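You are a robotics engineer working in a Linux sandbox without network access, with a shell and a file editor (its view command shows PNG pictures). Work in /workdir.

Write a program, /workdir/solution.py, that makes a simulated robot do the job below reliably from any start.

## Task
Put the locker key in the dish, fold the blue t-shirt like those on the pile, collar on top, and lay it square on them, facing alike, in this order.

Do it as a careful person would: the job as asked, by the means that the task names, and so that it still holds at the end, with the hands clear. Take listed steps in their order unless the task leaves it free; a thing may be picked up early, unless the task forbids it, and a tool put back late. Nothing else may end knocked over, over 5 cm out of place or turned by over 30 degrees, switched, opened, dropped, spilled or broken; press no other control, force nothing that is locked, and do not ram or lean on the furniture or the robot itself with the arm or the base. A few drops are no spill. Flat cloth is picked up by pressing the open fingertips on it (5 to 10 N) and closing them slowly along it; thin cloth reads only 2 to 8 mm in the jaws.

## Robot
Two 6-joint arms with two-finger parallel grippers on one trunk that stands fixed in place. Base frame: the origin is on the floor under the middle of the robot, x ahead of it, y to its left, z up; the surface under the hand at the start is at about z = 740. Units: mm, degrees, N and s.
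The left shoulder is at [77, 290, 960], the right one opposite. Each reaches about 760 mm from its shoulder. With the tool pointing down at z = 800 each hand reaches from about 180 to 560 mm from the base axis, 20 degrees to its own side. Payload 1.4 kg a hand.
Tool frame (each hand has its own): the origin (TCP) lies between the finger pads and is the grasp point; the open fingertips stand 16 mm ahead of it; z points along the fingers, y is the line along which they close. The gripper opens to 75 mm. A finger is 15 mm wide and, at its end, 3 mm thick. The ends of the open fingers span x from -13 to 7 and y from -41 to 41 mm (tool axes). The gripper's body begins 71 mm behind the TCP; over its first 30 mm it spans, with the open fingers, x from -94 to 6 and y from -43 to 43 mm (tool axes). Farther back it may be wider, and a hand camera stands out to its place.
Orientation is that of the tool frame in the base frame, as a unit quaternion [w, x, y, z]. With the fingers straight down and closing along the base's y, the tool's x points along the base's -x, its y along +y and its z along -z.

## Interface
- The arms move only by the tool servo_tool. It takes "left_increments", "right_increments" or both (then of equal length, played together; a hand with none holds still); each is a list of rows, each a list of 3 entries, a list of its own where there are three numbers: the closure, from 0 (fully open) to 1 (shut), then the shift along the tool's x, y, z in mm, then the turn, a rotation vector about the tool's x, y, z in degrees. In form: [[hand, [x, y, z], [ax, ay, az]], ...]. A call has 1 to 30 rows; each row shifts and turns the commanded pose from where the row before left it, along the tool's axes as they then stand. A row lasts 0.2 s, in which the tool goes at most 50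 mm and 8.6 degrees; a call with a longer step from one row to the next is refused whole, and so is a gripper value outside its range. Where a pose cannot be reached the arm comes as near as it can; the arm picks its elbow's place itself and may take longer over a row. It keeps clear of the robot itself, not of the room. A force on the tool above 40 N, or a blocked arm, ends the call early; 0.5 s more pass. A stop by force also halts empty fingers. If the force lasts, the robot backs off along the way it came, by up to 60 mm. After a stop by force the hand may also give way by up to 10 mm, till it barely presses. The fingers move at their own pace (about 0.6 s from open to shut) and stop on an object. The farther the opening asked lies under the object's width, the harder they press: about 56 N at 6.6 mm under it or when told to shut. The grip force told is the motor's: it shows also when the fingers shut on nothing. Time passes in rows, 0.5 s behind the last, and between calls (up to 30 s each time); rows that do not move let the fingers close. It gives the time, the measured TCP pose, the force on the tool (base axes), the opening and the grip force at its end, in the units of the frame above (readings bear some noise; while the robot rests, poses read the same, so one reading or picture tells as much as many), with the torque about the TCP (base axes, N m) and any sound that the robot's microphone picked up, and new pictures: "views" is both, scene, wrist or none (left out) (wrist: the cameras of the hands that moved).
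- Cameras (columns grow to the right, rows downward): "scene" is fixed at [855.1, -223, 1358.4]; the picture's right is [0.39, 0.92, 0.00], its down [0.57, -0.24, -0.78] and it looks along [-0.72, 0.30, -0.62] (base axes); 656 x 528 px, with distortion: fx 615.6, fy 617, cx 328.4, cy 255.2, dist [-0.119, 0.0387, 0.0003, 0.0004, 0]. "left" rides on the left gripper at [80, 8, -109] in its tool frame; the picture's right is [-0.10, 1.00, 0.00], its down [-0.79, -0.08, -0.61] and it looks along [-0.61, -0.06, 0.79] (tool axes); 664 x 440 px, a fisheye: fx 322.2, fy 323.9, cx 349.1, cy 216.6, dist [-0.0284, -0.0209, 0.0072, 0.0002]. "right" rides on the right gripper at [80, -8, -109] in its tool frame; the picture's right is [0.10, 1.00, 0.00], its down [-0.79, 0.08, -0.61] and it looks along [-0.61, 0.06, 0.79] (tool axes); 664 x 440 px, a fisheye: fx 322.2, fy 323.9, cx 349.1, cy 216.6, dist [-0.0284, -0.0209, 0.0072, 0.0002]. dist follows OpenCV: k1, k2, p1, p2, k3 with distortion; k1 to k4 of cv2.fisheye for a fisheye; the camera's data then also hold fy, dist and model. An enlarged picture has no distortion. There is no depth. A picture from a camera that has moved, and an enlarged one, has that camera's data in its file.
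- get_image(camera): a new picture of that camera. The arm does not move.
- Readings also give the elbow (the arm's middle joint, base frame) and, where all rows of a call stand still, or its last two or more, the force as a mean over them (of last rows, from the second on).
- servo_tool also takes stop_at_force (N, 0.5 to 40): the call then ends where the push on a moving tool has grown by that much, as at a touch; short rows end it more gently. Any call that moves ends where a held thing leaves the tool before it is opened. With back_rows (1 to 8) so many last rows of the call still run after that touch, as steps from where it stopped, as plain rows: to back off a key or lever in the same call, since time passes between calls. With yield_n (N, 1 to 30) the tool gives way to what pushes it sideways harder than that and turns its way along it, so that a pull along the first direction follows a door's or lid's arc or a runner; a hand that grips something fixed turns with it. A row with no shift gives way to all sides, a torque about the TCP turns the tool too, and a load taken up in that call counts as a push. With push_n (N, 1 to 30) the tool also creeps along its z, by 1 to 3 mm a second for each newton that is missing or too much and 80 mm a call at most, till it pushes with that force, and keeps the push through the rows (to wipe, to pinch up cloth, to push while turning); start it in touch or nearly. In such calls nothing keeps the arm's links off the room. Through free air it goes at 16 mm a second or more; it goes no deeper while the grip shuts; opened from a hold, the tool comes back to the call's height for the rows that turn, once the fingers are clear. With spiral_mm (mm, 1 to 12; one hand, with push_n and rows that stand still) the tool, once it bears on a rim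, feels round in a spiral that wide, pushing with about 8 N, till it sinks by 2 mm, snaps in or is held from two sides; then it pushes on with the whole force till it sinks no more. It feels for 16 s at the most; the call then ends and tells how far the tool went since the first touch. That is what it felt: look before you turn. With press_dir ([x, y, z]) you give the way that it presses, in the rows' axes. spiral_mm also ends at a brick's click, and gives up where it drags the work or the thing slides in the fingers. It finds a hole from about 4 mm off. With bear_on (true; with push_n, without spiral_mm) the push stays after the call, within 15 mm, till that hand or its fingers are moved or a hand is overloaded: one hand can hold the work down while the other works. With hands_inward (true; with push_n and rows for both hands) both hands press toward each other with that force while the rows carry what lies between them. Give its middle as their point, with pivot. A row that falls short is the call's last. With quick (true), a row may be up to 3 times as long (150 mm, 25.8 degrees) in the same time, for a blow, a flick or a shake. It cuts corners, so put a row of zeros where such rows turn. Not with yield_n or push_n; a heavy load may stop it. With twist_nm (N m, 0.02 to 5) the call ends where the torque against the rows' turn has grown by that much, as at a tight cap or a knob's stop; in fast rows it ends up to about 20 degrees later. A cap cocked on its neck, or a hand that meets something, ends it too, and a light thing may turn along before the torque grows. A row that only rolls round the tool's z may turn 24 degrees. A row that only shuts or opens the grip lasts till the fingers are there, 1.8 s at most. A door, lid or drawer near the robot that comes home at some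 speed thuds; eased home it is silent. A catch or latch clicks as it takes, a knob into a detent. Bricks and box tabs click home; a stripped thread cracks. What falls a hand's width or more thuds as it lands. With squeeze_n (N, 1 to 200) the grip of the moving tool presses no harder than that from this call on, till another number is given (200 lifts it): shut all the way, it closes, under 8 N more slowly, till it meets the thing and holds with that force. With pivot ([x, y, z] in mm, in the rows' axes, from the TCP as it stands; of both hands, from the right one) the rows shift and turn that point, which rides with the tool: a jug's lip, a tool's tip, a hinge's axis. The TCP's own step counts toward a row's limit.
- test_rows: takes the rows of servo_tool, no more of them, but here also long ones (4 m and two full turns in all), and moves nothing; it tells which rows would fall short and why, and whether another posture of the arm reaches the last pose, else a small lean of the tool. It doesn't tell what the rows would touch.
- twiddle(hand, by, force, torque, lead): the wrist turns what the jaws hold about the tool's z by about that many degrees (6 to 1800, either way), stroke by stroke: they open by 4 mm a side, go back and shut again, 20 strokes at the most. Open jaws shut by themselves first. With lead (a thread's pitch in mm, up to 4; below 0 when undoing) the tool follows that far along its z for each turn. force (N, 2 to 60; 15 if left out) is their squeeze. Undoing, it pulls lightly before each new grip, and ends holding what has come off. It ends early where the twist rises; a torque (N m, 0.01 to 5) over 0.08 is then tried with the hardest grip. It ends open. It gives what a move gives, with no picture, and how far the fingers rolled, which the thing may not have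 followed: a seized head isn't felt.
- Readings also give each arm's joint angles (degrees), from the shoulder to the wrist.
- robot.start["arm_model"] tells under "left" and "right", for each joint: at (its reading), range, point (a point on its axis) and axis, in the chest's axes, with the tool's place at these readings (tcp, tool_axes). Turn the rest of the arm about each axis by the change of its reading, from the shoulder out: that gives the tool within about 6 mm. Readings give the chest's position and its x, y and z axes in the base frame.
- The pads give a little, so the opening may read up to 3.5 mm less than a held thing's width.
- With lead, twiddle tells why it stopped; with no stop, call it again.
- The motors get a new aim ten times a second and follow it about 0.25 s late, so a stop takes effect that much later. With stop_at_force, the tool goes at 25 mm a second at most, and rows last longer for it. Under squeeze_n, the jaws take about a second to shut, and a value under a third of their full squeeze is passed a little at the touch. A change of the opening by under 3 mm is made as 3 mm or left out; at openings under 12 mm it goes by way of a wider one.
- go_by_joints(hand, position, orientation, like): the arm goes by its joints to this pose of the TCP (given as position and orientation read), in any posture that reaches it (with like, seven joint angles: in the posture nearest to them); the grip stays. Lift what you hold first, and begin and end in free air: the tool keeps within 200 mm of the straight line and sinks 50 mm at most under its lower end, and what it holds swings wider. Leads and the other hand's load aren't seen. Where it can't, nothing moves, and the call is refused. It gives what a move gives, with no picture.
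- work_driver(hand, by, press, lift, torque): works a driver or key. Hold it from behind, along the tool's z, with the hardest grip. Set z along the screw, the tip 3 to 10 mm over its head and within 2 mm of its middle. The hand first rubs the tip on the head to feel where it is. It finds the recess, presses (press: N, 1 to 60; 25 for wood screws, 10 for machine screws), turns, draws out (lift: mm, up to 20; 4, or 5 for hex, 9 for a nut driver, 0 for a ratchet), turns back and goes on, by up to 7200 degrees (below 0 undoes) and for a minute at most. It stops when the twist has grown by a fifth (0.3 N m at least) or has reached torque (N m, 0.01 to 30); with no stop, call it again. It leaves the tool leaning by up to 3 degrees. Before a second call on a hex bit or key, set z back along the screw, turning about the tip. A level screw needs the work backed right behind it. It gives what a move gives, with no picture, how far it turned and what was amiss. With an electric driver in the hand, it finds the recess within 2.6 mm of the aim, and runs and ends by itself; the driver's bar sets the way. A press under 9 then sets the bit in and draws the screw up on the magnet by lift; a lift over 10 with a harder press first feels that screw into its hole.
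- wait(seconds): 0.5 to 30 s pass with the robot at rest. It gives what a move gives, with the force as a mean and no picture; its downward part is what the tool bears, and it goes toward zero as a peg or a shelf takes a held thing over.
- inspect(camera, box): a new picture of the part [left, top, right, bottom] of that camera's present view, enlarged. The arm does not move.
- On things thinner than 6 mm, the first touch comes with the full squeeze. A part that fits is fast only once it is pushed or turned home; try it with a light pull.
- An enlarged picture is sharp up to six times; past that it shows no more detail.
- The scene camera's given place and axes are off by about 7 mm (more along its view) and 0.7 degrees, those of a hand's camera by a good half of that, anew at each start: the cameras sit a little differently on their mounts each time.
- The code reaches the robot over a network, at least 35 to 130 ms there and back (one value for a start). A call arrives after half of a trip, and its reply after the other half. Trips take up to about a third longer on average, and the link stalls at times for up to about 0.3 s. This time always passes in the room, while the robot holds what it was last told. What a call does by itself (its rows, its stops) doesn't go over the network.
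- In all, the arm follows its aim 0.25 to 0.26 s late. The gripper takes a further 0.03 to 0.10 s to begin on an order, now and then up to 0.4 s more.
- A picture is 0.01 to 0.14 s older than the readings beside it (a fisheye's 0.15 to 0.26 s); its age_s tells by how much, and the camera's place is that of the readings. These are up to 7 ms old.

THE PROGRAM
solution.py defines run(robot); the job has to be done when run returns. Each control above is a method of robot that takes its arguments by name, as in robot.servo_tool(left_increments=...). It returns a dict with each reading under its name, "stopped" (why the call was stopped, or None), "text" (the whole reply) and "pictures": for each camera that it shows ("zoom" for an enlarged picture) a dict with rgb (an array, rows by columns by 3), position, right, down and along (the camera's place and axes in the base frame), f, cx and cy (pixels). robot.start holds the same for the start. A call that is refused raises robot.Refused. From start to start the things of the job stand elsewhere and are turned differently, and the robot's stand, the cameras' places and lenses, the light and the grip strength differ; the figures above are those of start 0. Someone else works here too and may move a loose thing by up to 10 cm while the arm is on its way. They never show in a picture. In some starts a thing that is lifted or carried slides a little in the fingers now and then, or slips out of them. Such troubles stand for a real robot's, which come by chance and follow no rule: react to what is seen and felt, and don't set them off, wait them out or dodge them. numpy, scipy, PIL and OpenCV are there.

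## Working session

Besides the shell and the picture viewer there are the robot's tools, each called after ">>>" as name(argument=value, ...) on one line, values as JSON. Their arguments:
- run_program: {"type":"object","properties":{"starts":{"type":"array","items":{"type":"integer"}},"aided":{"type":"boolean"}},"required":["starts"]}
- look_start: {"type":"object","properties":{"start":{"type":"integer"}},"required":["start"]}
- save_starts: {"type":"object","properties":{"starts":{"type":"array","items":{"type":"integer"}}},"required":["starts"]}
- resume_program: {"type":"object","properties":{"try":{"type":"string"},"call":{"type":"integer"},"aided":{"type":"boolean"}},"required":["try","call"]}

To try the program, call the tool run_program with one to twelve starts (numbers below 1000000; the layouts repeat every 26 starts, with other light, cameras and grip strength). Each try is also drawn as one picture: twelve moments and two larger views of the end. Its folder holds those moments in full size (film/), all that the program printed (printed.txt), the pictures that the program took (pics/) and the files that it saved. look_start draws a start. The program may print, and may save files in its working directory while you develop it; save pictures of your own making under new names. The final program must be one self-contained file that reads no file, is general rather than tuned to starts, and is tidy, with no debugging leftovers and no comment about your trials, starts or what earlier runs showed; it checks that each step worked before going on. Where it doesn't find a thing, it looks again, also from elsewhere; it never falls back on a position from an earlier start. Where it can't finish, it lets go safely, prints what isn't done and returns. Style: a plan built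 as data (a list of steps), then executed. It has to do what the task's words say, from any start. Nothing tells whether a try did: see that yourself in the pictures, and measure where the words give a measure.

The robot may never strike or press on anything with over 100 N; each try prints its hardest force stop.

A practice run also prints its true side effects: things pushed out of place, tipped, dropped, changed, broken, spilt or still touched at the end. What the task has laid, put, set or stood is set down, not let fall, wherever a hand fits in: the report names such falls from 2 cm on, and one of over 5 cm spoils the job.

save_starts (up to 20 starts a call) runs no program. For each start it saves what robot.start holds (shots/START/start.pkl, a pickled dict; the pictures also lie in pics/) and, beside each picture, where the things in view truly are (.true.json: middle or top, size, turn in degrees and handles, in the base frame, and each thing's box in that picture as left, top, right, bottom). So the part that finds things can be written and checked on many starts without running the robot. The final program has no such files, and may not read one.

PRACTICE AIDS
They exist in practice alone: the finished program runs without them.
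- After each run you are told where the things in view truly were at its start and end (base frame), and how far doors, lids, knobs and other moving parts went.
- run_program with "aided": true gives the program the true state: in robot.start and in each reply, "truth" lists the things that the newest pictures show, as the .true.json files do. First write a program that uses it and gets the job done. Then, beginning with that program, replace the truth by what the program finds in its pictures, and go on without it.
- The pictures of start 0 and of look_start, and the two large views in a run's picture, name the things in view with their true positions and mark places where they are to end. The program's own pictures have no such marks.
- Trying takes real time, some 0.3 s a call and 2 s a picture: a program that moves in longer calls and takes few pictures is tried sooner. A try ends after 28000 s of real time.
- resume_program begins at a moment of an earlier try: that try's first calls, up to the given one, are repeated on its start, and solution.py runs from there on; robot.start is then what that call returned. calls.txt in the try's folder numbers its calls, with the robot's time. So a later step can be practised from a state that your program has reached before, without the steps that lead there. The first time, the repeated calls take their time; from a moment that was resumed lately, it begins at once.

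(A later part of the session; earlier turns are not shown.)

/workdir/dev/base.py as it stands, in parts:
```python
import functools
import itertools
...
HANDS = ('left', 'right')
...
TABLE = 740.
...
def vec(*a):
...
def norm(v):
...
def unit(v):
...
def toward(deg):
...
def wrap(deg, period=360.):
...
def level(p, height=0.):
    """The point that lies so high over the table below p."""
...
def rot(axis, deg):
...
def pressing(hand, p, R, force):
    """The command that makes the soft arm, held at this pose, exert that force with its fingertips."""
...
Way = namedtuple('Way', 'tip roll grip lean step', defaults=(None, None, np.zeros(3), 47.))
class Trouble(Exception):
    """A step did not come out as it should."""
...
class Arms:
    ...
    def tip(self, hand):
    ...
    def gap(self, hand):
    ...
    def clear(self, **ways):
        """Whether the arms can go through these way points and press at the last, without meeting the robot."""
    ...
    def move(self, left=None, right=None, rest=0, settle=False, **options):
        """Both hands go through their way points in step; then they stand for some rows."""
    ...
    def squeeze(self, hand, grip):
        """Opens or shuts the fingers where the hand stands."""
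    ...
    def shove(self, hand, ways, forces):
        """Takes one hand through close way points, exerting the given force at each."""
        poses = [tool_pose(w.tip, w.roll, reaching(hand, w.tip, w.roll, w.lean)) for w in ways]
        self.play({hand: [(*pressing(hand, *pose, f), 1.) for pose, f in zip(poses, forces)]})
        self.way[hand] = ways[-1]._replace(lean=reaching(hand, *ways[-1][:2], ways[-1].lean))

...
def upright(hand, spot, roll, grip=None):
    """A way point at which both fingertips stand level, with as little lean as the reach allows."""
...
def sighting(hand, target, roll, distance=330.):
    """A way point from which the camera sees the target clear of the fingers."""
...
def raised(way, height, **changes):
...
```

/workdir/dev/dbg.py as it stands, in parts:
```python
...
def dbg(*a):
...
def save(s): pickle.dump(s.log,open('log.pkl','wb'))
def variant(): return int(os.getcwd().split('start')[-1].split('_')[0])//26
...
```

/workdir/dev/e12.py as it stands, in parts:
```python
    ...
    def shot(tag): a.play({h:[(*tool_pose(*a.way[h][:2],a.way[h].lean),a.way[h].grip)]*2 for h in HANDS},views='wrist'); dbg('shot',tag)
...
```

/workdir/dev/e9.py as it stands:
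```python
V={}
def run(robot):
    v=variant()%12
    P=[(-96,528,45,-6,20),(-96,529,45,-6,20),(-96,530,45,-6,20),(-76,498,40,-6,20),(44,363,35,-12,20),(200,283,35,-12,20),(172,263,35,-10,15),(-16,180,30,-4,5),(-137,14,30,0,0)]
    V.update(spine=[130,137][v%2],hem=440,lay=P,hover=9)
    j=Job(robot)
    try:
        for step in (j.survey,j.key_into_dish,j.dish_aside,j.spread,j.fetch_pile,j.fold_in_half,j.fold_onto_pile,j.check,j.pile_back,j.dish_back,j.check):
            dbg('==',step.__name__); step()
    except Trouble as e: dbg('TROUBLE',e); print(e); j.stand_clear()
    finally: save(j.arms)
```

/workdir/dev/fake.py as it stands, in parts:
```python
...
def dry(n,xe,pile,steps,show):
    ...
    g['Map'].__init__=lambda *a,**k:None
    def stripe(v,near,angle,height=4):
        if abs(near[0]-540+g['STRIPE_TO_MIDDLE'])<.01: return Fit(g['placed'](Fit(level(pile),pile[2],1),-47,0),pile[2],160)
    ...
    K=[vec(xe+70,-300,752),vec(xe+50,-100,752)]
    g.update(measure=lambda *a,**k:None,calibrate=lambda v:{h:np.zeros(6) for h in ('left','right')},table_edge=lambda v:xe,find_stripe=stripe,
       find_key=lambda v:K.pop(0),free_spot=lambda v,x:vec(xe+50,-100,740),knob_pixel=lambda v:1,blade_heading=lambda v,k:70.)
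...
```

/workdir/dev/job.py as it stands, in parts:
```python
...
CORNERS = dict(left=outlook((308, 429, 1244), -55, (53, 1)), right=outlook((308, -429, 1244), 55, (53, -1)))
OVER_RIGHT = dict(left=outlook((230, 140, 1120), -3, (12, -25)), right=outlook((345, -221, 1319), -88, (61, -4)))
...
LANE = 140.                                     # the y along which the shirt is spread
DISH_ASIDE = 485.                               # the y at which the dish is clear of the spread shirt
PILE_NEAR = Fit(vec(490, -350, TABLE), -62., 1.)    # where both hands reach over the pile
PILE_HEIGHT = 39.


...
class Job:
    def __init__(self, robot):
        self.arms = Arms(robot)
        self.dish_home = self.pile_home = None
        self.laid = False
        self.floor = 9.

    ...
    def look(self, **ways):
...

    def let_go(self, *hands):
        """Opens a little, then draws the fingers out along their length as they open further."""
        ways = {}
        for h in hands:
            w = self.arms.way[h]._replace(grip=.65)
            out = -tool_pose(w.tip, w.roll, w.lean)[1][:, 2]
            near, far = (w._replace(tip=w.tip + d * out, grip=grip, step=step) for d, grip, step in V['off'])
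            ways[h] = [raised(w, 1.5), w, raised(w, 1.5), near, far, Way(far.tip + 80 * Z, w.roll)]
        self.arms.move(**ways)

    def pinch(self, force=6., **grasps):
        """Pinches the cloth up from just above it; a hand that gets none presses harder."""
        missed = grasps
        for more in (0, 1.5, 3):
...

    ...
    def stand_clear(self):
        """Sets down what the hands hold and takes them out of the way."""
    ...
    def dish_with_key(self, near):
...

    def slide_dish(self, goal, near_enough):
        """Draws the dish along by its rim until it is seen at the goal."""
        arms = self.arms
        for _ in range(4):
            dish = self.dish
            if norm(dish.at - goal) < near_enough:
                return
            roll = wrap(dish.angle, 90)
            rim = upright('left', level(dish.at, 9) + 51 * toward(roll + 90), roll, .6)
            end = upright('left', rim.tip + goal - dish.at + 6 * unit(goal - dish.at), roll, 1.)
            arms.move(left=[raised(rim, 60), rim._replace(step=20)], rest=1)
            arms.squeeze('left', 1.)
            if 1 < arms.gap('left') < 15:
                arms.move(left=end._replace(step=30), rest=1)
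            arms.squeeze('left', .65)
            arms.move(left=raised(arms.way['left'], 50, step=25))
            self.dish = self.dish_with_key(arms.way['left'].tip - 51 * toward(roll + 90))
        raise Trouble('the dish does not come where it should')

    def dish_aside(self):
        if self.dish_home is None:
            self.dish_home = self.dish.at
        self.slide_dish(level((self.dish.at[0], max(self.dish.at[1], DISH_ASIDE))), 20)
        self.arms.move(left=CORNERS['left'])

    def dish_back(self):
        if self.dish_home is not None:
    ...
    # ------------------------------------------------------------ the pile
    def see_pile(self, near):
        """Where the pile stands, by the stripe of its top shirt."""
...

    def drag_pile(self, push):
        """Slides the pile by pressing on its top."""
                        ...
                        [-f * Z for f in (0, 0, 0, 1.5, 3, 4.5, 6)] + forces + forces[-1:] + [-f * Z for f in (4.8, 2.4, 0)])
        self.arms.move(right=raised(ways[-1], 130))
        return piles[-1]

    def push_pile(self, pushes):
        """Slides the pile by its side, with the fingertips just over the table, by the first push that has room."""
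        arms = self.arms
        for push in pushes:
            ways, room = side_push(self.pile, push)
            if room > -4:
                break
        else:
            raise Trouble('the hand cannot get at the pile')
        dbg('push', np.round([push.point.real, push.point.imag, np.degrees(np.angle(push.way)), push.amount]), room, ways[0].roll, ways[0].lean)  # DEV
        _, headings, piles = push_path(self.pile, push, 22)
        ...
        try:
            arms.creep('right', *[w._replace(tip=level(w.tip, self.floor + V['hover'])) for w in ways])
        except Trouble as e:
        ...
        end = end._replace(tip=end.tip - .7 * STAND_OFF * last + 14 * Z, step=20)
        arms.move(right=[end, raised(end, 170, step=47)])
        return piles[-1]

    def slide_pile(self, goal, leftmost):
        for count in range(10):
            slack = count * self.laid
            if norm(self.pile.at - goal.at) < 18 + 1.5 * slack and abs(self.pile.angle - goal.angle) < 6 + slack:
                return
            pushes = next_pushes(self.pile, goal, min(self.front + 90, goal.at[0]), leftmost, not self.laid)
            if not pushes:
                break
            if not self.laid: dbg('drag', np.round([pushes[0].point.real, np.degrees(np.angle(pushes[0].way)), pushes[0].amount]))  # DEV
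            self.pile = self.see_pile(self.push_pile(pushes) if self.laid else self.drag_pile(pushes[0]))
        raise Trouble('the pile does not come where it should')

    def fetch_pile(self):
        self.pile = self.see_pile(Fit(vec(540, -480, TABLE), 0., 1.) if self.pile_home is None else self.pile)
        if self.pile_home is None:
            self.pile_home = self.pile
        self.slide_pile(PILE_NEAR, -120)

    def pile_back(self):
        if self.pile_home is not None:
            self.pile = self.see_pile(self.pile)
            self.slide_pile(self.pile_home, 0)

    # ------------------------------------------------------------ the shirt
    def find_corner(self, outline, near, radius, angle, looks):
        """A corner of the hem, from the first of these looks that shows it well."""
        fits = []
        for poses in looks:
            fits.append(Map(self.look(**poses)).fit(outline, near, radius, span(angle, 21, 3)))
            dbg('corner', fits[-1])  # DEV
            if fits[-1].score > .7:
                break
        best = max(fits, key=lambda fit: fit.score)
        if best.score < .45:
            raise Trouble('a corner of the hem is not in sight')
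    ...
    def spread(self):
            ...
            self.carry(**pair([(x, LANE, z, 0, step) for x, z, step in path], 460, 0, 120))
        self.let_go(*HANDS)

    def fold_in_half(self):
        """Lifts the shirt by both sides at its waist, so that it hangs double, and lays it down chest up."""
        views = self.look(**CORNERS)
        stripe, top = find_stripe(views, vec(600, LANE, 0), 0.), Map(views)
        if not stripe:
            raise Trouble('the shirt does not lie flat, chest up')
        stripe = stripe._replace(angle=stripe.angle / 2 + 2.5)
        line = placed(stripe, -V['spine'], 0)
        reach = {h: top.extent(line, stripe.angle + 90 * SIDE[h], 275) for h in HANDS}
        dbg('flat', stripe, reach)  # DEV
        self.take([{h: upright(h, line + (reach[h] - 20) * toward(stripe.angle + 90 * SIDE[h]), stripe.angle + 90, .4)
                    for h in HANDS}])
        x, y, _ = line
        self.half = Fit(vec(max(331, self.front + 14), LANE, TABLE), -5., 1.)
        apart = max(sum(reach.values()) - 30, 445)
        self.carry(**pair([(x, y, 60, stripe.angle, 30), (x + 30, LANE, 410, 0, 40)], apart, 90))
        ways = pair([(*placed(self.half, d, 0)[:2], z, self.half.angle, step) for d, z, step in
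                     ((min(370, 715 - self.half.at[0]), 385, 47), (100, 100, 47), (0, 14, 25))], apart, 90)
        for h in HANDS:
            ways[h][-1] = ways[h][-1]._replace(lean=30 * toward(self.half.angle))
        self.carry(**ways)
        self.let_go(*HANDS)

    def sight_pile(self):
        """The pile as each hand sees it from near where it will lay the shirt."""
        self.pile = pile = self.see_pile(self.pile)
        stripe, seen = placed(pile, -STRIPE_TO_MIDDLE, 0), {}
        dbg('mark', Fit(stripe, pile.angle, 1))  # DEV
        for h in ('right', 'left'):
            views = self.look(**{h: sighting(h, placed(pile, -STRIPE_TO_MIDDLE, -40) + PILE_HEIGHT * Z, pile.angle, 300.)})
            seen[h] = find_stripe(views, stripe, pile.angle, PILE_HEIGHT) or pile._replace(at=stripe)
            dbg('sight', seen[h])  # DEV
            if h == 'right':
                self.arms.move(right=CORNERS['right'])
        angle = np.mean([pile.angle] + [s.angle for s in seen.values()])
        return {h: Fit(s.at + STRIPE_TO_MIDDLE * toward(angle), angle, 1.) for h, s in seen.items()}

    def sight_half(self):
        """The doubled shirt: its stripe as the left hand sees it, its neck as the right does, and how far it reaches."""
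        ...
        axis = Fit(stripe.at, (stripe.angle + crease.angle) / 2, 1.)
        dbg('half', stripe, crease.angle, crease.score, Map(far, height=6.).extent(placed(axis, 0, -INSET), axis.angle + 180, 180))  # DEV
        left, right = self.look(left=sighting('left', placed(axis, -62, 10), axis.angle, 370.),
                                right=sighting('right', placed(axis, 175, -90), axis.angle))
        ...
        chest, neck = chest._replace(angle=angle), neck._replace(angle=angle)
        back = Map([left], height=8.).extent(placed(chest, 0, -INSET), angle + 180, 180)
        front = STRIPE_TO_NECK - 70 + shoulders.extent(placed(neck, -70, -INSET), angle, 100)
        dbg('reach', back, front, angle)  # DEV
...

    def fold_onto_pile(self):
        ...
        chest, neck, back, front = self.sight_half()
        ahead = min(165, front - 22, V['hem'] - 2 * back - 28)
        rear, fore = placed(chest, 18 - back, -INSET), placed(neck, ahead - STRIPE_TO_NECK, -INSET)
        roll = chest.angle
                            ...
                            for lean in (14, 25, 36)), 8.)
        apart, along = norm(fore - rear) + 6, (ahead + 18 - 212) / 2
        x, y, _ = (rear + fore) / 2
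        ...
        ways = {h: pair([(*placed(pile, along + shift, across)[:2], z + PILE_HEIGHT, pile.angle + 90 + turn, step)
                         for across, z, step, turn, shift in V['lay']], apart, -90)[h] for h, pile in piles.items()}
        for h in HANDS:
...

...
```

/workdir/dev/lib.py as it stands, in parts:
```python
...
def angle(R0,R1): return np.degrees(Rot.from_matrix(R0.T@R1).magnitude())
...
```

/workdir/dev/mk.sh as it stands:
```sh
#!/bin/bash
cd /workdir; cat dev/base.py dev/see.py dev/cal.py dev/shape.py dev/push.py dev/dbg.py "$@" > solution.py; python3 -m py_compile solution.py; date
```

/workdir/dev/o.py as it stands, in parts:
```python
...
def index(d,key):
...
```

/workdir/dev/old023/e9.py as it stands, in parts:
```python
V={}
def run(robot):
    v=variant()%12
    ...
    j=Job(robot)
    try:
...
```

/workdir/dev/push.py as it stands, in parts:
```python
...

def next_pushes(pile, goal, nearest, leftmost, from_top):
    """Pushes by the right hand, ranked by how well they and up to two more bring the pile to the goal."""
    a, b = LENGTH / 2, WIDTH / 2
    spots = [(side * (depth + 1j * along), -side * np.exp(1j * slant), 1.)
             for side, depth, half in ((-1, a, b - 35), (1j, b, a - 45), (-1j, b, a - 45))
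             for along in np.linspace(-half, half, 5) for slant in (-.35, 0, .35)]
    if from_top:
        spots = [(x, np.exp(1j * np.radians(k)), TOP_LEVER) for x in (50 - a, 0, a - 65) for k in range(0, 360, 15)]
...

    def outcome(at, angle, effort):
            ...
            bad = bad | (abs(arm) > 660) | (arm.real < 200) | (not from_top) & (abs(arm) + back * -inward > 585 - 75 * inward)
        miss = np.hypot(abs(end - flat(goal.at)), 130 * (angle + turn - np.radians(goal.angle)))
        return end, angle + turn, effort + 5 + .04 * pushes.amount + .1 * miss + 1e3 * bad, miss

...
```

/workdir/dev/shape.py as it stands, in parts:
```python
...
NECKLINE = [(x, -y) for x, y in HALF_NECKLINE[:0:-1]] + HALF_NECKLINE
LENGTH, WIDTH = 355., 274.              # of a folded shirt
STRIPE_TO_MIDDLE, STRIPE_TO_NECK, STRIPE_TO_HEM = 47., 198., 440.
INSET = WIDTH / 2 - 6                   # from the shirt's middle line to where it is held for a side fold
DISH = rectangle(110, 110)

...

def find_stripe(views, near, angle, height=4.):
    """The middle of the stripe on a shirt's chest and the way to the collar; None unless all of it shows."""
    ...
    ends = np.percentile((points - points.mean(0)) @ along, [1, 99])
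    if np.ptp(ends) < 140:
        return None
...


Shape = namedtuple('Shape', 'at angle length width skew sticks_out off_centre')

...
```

View /workdir/view/s.png

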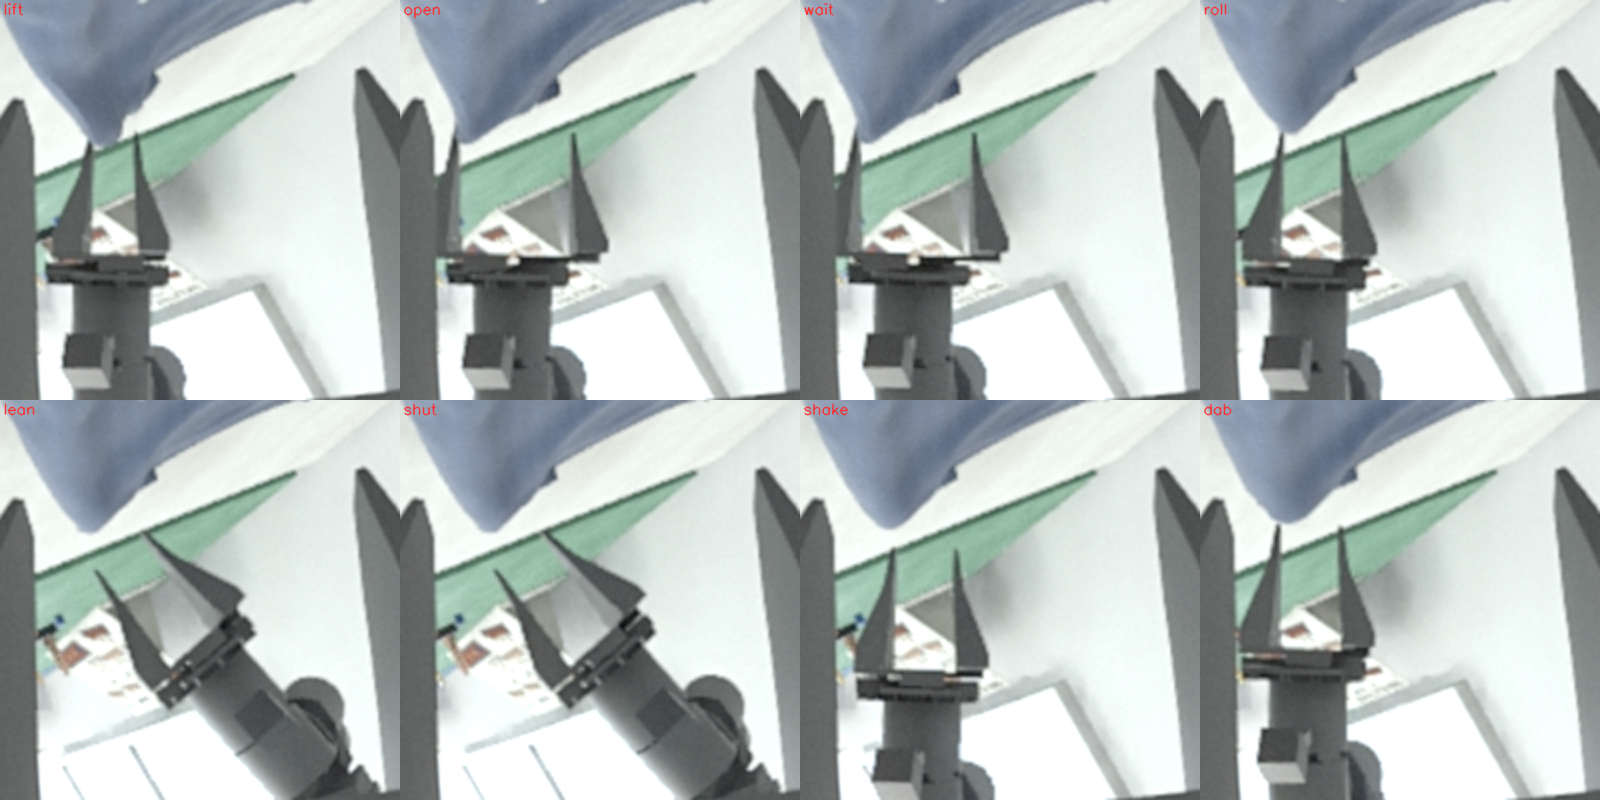

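```bash
cd /workdir; python3 - <<'E'
s=open('dev/job.py').read()
old=s[s.index("    def let_go("):s.index("    def pinch(self, force")]
new='''    def let_go(self, *hands):
        """Opens a little; the fingers then swing upright as they rise, so that no fold stays hung on them."""
        ways = {}
        for h in hands:
            w = self.arms.way[h]._replace(grip=.65)
            across = toward(w.roll + 90)
            swung = w._replace(lean=w.lean - 1.4 * (w.lean @ across) * across, grip=.55)
            ways[h] = [raised(w, 1.5), w, raised(w, 1.5), raised(w, 22, step=12), raised(swung, 40),
                       raised(swung, 50, roll=w.roll + 14), raised(swung, 60, roll=w.roll - 14),
                       Way(w.tip + 130 * Z, w.roll)]
        self.arms.move(**ways)

'''
s=s.replace(old,new)
open('dev/job.py','w').write(s)
s=open('dev/e12.py').read()
i=s.index("    try:")
s=s[:i]+'''    try:
        for h in HANDS: a.way[h]=raised(a.way[h],-8)
        j.let_go(*HANDS); shot('up')
    finally: save(a)
'''
open('dev/e12.py','w').write(s)
E
dev/mk.sh dev/job.py dev/e12.py
```

```text
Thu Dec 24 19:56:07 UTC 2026
```

>>> resume_program(try="023_start484", call=73, aided=true)

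```text
start 484: the program ran to its end; ended at 224 s after 2 calls; force stops 0; side effects: crew pile was pushed out of place; picture: runs/026_start484/film.png
truly, at the start (base frame, mm): locker key middle [367.0, -302.0, 748.0], turned 67.0 degrees; dish top [380.0, 266.0, 744.0], turned -117.0 degrees; blue t-shirt middle [467.0, -84.0, 755.0], its own corners (two of the hem, then the upper outer ends) [[648.0, 204.0, 742.0], [287.0, 176.0, 742.0], [372.0, -88.0, 741.0], [561.0, -69.0, 741.0]], the middle of its top edge [453.0, -171.0, 772.0], 39% lying open; dish middle [380.0, 266.0, 752.0], turned -117.0 degrees; folded blue t-shirt middle [476.0, -539.0, 769.0], turned -88.0 degrees; folded blue t-shirt middle [494.0, -545.0, 749.0], turned -91.0 degrees
truly, at the end (base frame, mm): locker key middle [365.0, 481.0, 752.0], turned 146.0 degrees; dish top [372.0, 485.0, 744.0], turned -116.0 degrees; blue t-shirt middle [486.0, -345.0, 791.0], its own corners (two of the hem, then the upper outer ends) [[538.0, -435.0, 781.0], [446.0, -523.0, 785.0], [523.0, -366.0, 790.0], [487.0, -401.0, 780.0]], the middle of its top edge [562.0, -511.0, 781.0], 30% lying open; folded blue t-shirt middle [510.0, -368.0, 769.0], turned -154.0 degrees; folded blue t-shirt middle [501.0, -384.0, 749.0], turned -154.0 degrees
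```

```bash
cd /workdir; grep '^#' runs/026_start484/dbg.txt | cut -c1-260; python3 dev/o.py 026 2 600 0,1,0,1 shot:l:r shot:r:r
```

```text
#1 t=223.2 (40s)  | l [ 304 -275  915] e[  0   3 -23] F[ 3 -6 -1] g32.3 | r [ 432 -542  926] e[ -4   0 -12] F[ 6 -4  2] g32.3  
#2 t=224.2 (4s) rl | l [ 303 -275  915] e[ -1   3 -23] F[ 1  0 -1] g32.3 | r [ 432 -542  926] e[ -4   0 -12] F[ 4 -2  1] g32.3  
```

View /workdir/view/s.png

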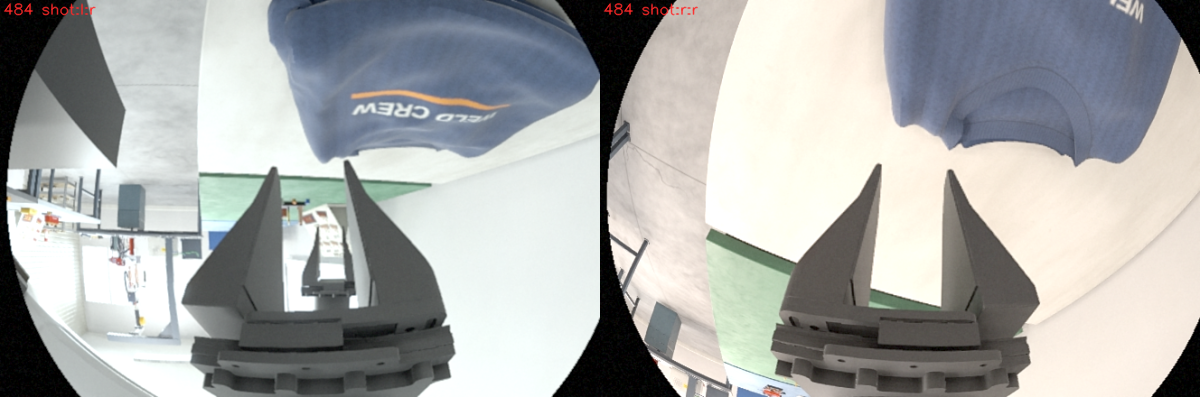

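```bash
cd /workdir; python3 - <<'E'
def sub(s,a,b,n=1):
    assert s.count(a)>=1,a
    return s.replace(a,b)
def between(s,a,b,new):
    i=s.index(a); j=s.index(b,i) if b else len(s); return s[:i]+new+s[j:]
s=open('dev/base.py').read()
s=sub(s,"(*pressing(hand, *pose, f), 1.) for pose, f in zip(poses, forces)]","(*pressing(hand, *pose, f), ways[0].grip) for pose, f in zip(poses, forces)]")
open('dev/base.py','w').write(s)

s=open('dev/shape.py').read()
s=sub(s,"def find_stripe(views, near, angle, height=4.):","def find_stripe(views, near, angle, height=4., shortest=140.):")
s=sub(s,"np.ptp(ends) < 140:","np.ptp(ends) < shortest:")
s=sub(s,"LENGTH, WIDTH = 355., 274. ","LENGTH, WIDTH = 352., 272. ")
s=sub(s,"INSET = WIDTH / 2 - 6                   # from the shirt's middle line to where it is held for a side fold\n","REAR_INSET, FORE_INSET = 139., 135.     # from the shirt's middle line to where it is held for a side fold\n")
s=between(s,"Shape = namedtuple",None,'''def borders(views, pile, height):
    """How far the cloth at a pile reaches from its middle: to the back, the right, the front and the left."""
    top = Map(views, height=height, solid=True)
    mask = (top.value > 0) & (np.linalg.norm(top.points - pile.at, axis=2) < LENGTH)
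    parts = blobs(cv2.morphologyEx(mask.astype('u1'), cv2.MORPH_OPEN, np.ones((3, 3))))
    if not parts:
        raise Trouble('the pile is not in sight')
    points = ((top.points[parts[0]] - pile.at) @ rot(Z, pile.angle))[:, :2]
    return np.r_[-points.min(0), points.max(0)]
''')
open('dev/shape.py','w').write(s)

s=open('dev/push.py').read()
s=sub(s,"def next_pushes(pile, goal, nearest, leftmost, from_top):","def next_pushes(pile, goal, nearest, leftmost, from_top, in_vain):")
s=sub(s,'''    spots = [(side * (depth + 1j * along), -side * np.exp(1j * slant), 1.)
             for side, depth, half in ((-1, a, b - 35), (1j, b, a - 45), (-1j, b, a - 45))
             for along in np.linspace(-half, half, 5) for slant in (-.35, 0, .35)]
''','''    rim = [(-a + 1j * y, 1) for y in np.linspace(35 - b, b - 35, 5)] \\
        + [(x + side * b, -side) for side in (1j, -1j) for x in np.linspace(48 - a, a - 82, 5)]
    spots = [(point, way * np.exp(1j * slant), 1.) for point, way in rim for slant in (-.35, 0, .35)
             if point not in in_vain]
''')
s=sub(s,"130 * (angle + turn - np.radians(goal.angle))","(130 if from_top else 80) * (angle + turn - np.radians(goal.angle))")
open('dev/push.py','w').write(s)

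s=open('dev/job.py').read()
s=sub(s,"PILE_NEAR = Fit(vec(490, -350, TABLE), -62., 1.) ","PILE_NEAR = Fit(vec(502, -350, TABLE), -62., 1.) ")
s=sub(s,"PILE_HEIGHT = 39.\n",'''PILE_HEIGHT, SHIRT_HEIGHT = 39., 30.
LAYING = [  # the hands over the pile: to the left, height, step, turn, forward
    (-85, 534, 45, -6, 20), (-85, 535, 45, -6, 20), (-85, 536, 45, -6, 20),     # the shirt comes to rest
    (-65, 504, 40, -6, 20), (55, 369, 35, -12, 20), (212, 287, 35, -12, 20),    # its left side is laid down
    (184, 267, 35, -10, 15), (-6, 182, 30, -4, 5), (-129, 14, 30, 0, 0)]        # its chest is drawn over that
''')
s=sub(s,'''        self.laid = False
''','''        self.label = Fit(STRIPE_TO_MIDDLE * X, 0., 1.)      # the pile as seen from the stripe on its top
        self.laid = False
''')
s=between(s,"    def slide_dish(","    def dish_aside",'''    def slide_dish(self, goal, near_enough):
        """Draws the dish along by its rim until it is seen at the goal."""
        arms, radii = self.arms, itertools.cycle((52, 64, 40))
        radius = next(radii)
        for _ in range(6):
            dish = self.dish
            if norm(dish.at - goal) < near_enough:
                return
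            roll = wrap(dish.angle, 90)
            rim = upright('left', level(dish.at, 9) + radius * toward(roll + 90), roll, .42)
            end = upright('left', rim.tip + goal - dish.at + 6 * unit(goal - dish.at), roll, 1.)
            arms.move(left=[raised(rim, 60), rim._replace(step=20)], rest=1)
            dbg('rim', arms.tip('left') - rim.tip)  # DEV
            if arms.tip('left')[2] < rim.tip[2] + 13:
                arms.squeeze('left', 1.)
            if 1 < arms.gap('left') < 15:
                arms.move(left=end._replace(step=30), rest=1)
            else:
                radius = next(radii)
            arms.squeeze('left', .65)
            arms.move(left=raised(arms.way['left'], 50, step=25))
            self.dish = self.dish_with_key(arms.way['left'].tip - 52 * toward(roll + 90))
        if norm(self.dish.at - goal) > 2 * near_enough:
            raise Trouble('the dish does not come where it should')

''')
s=between(s,"    def see_pile(","    def drag_pile",'''    def see_stripe(self, near):
        """The stripe on top of a pile that stands about there."""
        pose, height = OVER_RIGHT['right'], PILE_HEIGHT + SHIRT_HEIGHT * self.laid
        for y in (np.clip(near.at[1] + 270, -221, -90), -300, -60):
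            views = self.look(right=pose._replace(tip=vec(pose.tip[0], y, pose.tip[2])))
            stripe = find_stripe(views, placed(near, -STRIPE_TO_MIDDLE, 0), near.angle, height)
            dbg('pile', near[:2], stripe)  # DEV
            if stripe:
                return stripe
        raise Trouble('the pile is not in sight')

    def see_pile(self, near):
        stripe = self.see_stripe(near)
        self.pile = Fit(placed(stripe, *self.label.at[:2]), stripe.angle + self.label.angle, 1.)

''')
s=sub(s,"self.floor + V['hover']","self.floor + 9")
s=sub(s,'''        """Slides the pile by its side, with the fingertips just over the table, by the first push that has room."""
        arms = self.arms
        for push in pushes:
            ways, room = side_push(self.pile, push)
            if room > -4:
                break
        else:
            raise Trouble('the hand cannot get at the pile')
''','''        """Slides the pile by its side, with the fingertips just over the table, by the first push that has room."""
        arms = self.arms
        for push in pushes:
            ways, room = side_push(self.pile, push)
            if room > -4:
                break
        else:
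            raise Trouble('the hand cannot get at the pile')
''')
s=between(s,"        arms.move(right=[end, raised(end, 170, step=47)])","    # ------------------------------------------------------------ the shirt",'''        arms.move(right=[end, raised(end, 170, step=47)])
        return push, piles[-1]

    def slide_pile(self, goal, leftmost, tolerance):
        """Slides the pile, a push at a time, until it is seen at the goal within so many mm and degrees."""
        in_vain = []

        def off(pile, other):
            return max(norm(pile.at - other.at) / tolerance[0], abs(pile.angle - other.angle) / tolerance[1])
        for count in range(10):
            if off(self.pile, goal) < 1 + .05 * count:
                return
            was = self.pile
            pushes = next_pushes(was, goal, min(self.front + 90, goal.at[0]), leftmost, not self.laid, in_vain)
            if not pushes:
                break
            if not self.laid: dbg('drag', np.round([pushes[0].point.real, np.degrees(np.angle(pushes[0].way)), pushes[0].amount]))  # DEV
            push, expected = self.push_pile(pushes) if self.laid else self.drag_pile(pushes[0])
            self.see_pile(expected)
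            dbg('at', self.pile[:2], goal[:2])  # DEV
            if push.amount > 30 and off(self.pile, was) < .25 * off(expected, was):
                in_vain.append(push.point)
        if off(self.pile, goal) > 1.6:
            raise Trouble('the pile does not come where it should')

    def fetch_pile(self):
        self.see_pile(self.pile or Fit(vec(540, -480, TABLE), 0., 1.))
        self.pile_home = self.pile_home or self.pile
        self.slide_pile(PILE_NEAR, -120, (18, 6))

    def pile_back(self):
        if self.pile_home:
            self.see_pile(self.pile)
            self.slide_pile(self.pile_home, 0, (21, 13))
            self.arms.move(right=CORNERS['right'])

''')
s=sub(s,'''        self.arms.move(right=raised(ways[-1], 130))
        return piles[-1]''','''        self.arms.move(right=raised(ways[-1], 130))
        return push, piles[-1]''')
s=sub(s,"self.dish_home = self.pile_home = None","self.dish_home = self.pile_home = self.pile = None")
s=sub(s,'''find_stripe(views, vec(600, LANE, 0), 0.), Map(views)
        if not stripe:
            raise Trouble('the shirt does not lie flat, chest up')
        stripe = stripe._replace(angle=stripe.angle / 2 + 2.5)''','''find_stripe(views, vec(600, LANE, 0), 0., shortest=100.), Map(views)
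        if not stripe or norm(stripe.at - vec(605, LANE, TABLE)) > 90 or abs(stripe.angle) > 25:
            raise Trouble('the shirt does not lie flat, chest up')
        stripe = stripe._replace(angle=stripe.angle / 2 + V['skew'])''')
s=sub(s,'''        self.pile = pile = self.see_pile(self.pile)
        stripe, seen''','''        self.see_pile(self.pile)
        pile = self.pile
        stripe, seen''')
s=sub(s,'''        dbg('half', stripe, crease.angle, crease.score, Map(far, height=6.).extent(placed(axis, 0, -INSET), axis.angle + 180, 180))  # DEV
''','''        back = Map(far, height=6.).extent(placed(axis, 0, -REAR_INSET), axis.angle + 180, 180)
        dbg('half', stripe, crease.angle, crease.score, back)  # DEV
        if crease.score < .5 or not 90 < back < 175:
            raise Trouble('the shirt does not lie doubled')
''')
s=sub(s,'''        back = Map([left], height=8.).extent(placed(chest, 0, -INSET), angle + 180, 180)
        front = STRIPE_TO_NECK - 70 + shoulders.extent(placed(neck, -70, -INSET), angle, 100)''','''        back = (back + Map([left], height=8.).extent(placed(chest, 0, -REAR_INSET), angle + 180, 180)) / 2
        front = STRIPE_TO_NECK - 70 + shoulders.extent(placed(neck, -70, -FORE_INSET), angle, 100)''')
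s=sub(s,"V['hem'] - 2 * back - 28)","STRIPE_TO_HEM - 2 * back - 28)")
s=sub(s,"placed(chest, 18 - back, -INSET), placed(neck, ahead - STRIPE_TO_NECK, -INSET)","placed(chest, 18 - back, -REAR_INSET), placed(neck, ahead - STRIPE_TO_NECK, -FORE_INSET)")
s=sub(s,"apart, along = norm(fore - rear) + 6, (ahead + 18 - 212) / 2","apart = norm(fore - rear) + 6\n        along = apart / 2 + 14 - LENGTH / 2")
s=sub(s,"in V['lay']]","in LAYING]")
s=between(s,'''        self.let_go(*HANDS)

    def check''',None,'''        self.let_go(*HANDS)
        self.slack, self.under = 8 + .4 * (165 - ahead), piles['right']

    def smooth_collar(self):
        """The collar has sagged in the air; the open fingertips draw it forward, which smooths the chest."""
        arms, pile = self.arms, self.under
        arms.move(left=CORNERS['left'])
        self.look(right=sighting('right', placed(pile, 30, 0) + 60 * Z, pile.angle, 380.)); dbg('laid0', self.slack)  # DEV
        first = upright('right', placed(pile, LENGTH / 2 - 60, 0) + (PILE_HEIGHT + 12) * Z, pile.angle, 0.)
        length = min(self.slack, 30.) + V['more']
        ways = [first._replace(tip=first.tip + d * toward(pile.angle)) for d in np.linspace(0, length, 5)]
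        press, pull = -V['press'] * Z, 2 * toward(pile.angle)
        arms.move(right=[raised(first, 80), raised(first, 28, step=20)])
        arms.shove('right', [raised(first, k) for k in (18, 9, 0, 0, 0)] + ways + ways[-1:] * 4,
                   [k * press for k in (0, 0, 0, .5, 1)] + [press + pull] * 7 + [press / 2, 0 * Z])
        dbg('drawn', (arms.tip('right') - first.tip) @ rot(Z, pile.angle), length)  # DEV
        arms.move(right=[raised(ways[-1], 25, step=12), raised(ways[-1], 110)])

    def check_pile(self):
        """Looks whether the shirt lies square on the pile, and notes where its stripe is on it."""
        pile = self.under
        views = self.look(right=sighting('right', placed(pile, 30, 0) + 60 * Z, pile.angle, 380.))
        reach = borders(views, pile, PILE_HEIGHT)
        dbg('laid', reach)  # DEV
        stripe = self.see_stripe(self.pile)
        label = Fit((self.pile.at - stripe.at) @ rot(Z, stripe.angle), self.pile.angle - stripe.angle, 1.)
        dbg('label', label)  # DEV
        if norm(label.at - self.label.at) > 45 or abs(label.angle) > 14:
            raise Trouble('the shirt does not lie square on the pile')
        self.label = label


Step = namedtuple('Step', 'name act tries tidies', defaults=(False,))
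PLAN = [
    Step('look over the table', Job.survey, 2),
    Step('put the key in the dish', Job.key_into_dish, 4),
    Step('make room by moving the dish aside', Job.dish_aside, 2),
    Step('spread the shirt', Job.spread, 2),
    Step('bring the pile within reach of both hands', Job.fetch_pile, 2),
    Step('fold the shirt in half', Job.fold_in_half, 2),
    Step('fold its sides under and lay it on the pile', Job.fold_onto_pile, 2),
    Step('smooth its collar', Job.smooth_collar, 1),
    Step('make sure that it lies square', Job.check_pile, 2),
    Step('put the pile back', Job.pile_back, 2, tidies=True),
    Step('put the dish back', Job.dish_back, 2, tidies=True),
]


def attempt(job, step):
    """Whether the step came out right in one of its tries; after each failure the hands let go and stand clear."""
    for _ in range(step.tries):
        try:
            dbg('==', step.act.__name__)  # DEV
            step.act(job)
            return True
        except (Trouble, job.arms.robot.Refused) as trouble:
            print('Could not %s: %s.' % (step.name, trouble))
            dbg('TROUBLE', trouble)  # DEV
        for _ in range(2):
            with contextlib.suppress(Trouble, job.arms.robot.Refused):
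                job.stand_clear()
                break
    return False


def run(robot):
    job, undone = Job(robot), []
    vary(); save_later(job.arms)  # DEV
    for step in PLAN:
        if (undone and not step.tidies) or not attempt(job, step):
            undone.append(step.name)
        save(job.arms)  # DEV
    job.look(**CORNERS); job.see_pile(job.pile); dbg('end'); save(job.arms)  # DEV
    print('Not done: %s.' % '; '.join(undone) if undone else 'Done.')
''')
s=s.replace("    vary(); save_later(job.arms)  # DEV\n","    vary()  # DEV\n")
open('dev/job.py','w').write(s)
s=open('dev/base.py').read()
s=sub(s,"import functools","import contextlib\nimport functools")
open('dev/base.py','w').write(s)
open('dev/e9.py','w').write('''
V={}
def vary():
    v=variant()
    V.update(spine=[132,138][v%2],skew=4.5,press=[3,4.5][v//2%2],more=4)
''')
s=open('dev/fake.py').read()
s=s.replace("def stripe(v,near,angle,height=4):","def stripe(v,near,angle,height=4,shortest=0):").replace("measure=lambda *a,**k:None","borders=lambda *a,**k:np.zeros(4)")
open('dev/fake.py','w').write(s)
E
dev/mk.sh dev/job.py dev/e9.py; python3 dev/fake.py smooth "0,230,(540,-480,5)" "0,330,(560,-400,-5)" 2>&1 | cut -c1-200 | tail -32
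```

```text
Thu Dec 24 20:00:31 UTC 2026
Done.
== 0 230 (540, -480, 5) 351.0 128
== fetch_pile drag [-126.  120.  166.]
== fetch_pile drag [-126.   60.   86.]
== fetch_pile drag [ 111. -120.   62.]
#77 t=238.6   l [ 298  428 1251]  r [ 434 -499  940] 'rows 17']
#78 t=241.0   l [ 298  428 1251]  r [ 433 -361 1051] 'rows 9']
#79 t=243.2   l [ 298  428 1251]  r [ 553 -447  831] 'rows 8']
#80 t=246.6   l [ 298  428 1251]  r [ 563 -466  803] 'rows 14']
#81 t=248.2   l [ 298  428 1251]  r [ 561 -465  912] 'rows 5']
== pile_back push [-176.  -50.  -20.  100.] 1.955974170888775 54.76354223258123 [  3.  -19.8   0. ]
== pile_back push [-128.  136.  -90.   45.] 6.254117594167679 66.6976248209175 [ -6.4 -18.9   0. ]
Done.
== 0 330 (560, -400, -5) 300.4 108
== fetch_pile drag [-126.   75.  119.]
== fetch_pile drag [ 111. -120.  119.]
== pile_back push [-176. -101.  -20.   77.] 1.5539887878018774 39.94484938194229 [  4.6 -19.5   0. ]
```

```bash
cd /workdir; sed -i 's|along = apart / 2 + 14 - LENGTH / 2|along = (ahead - STRIPE_TO_NECK) / 2 + 1|' dev/job.py; dev/mk.sh dev/job.py dev/e9.py
```

```text
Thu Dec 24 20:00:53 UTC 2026
```

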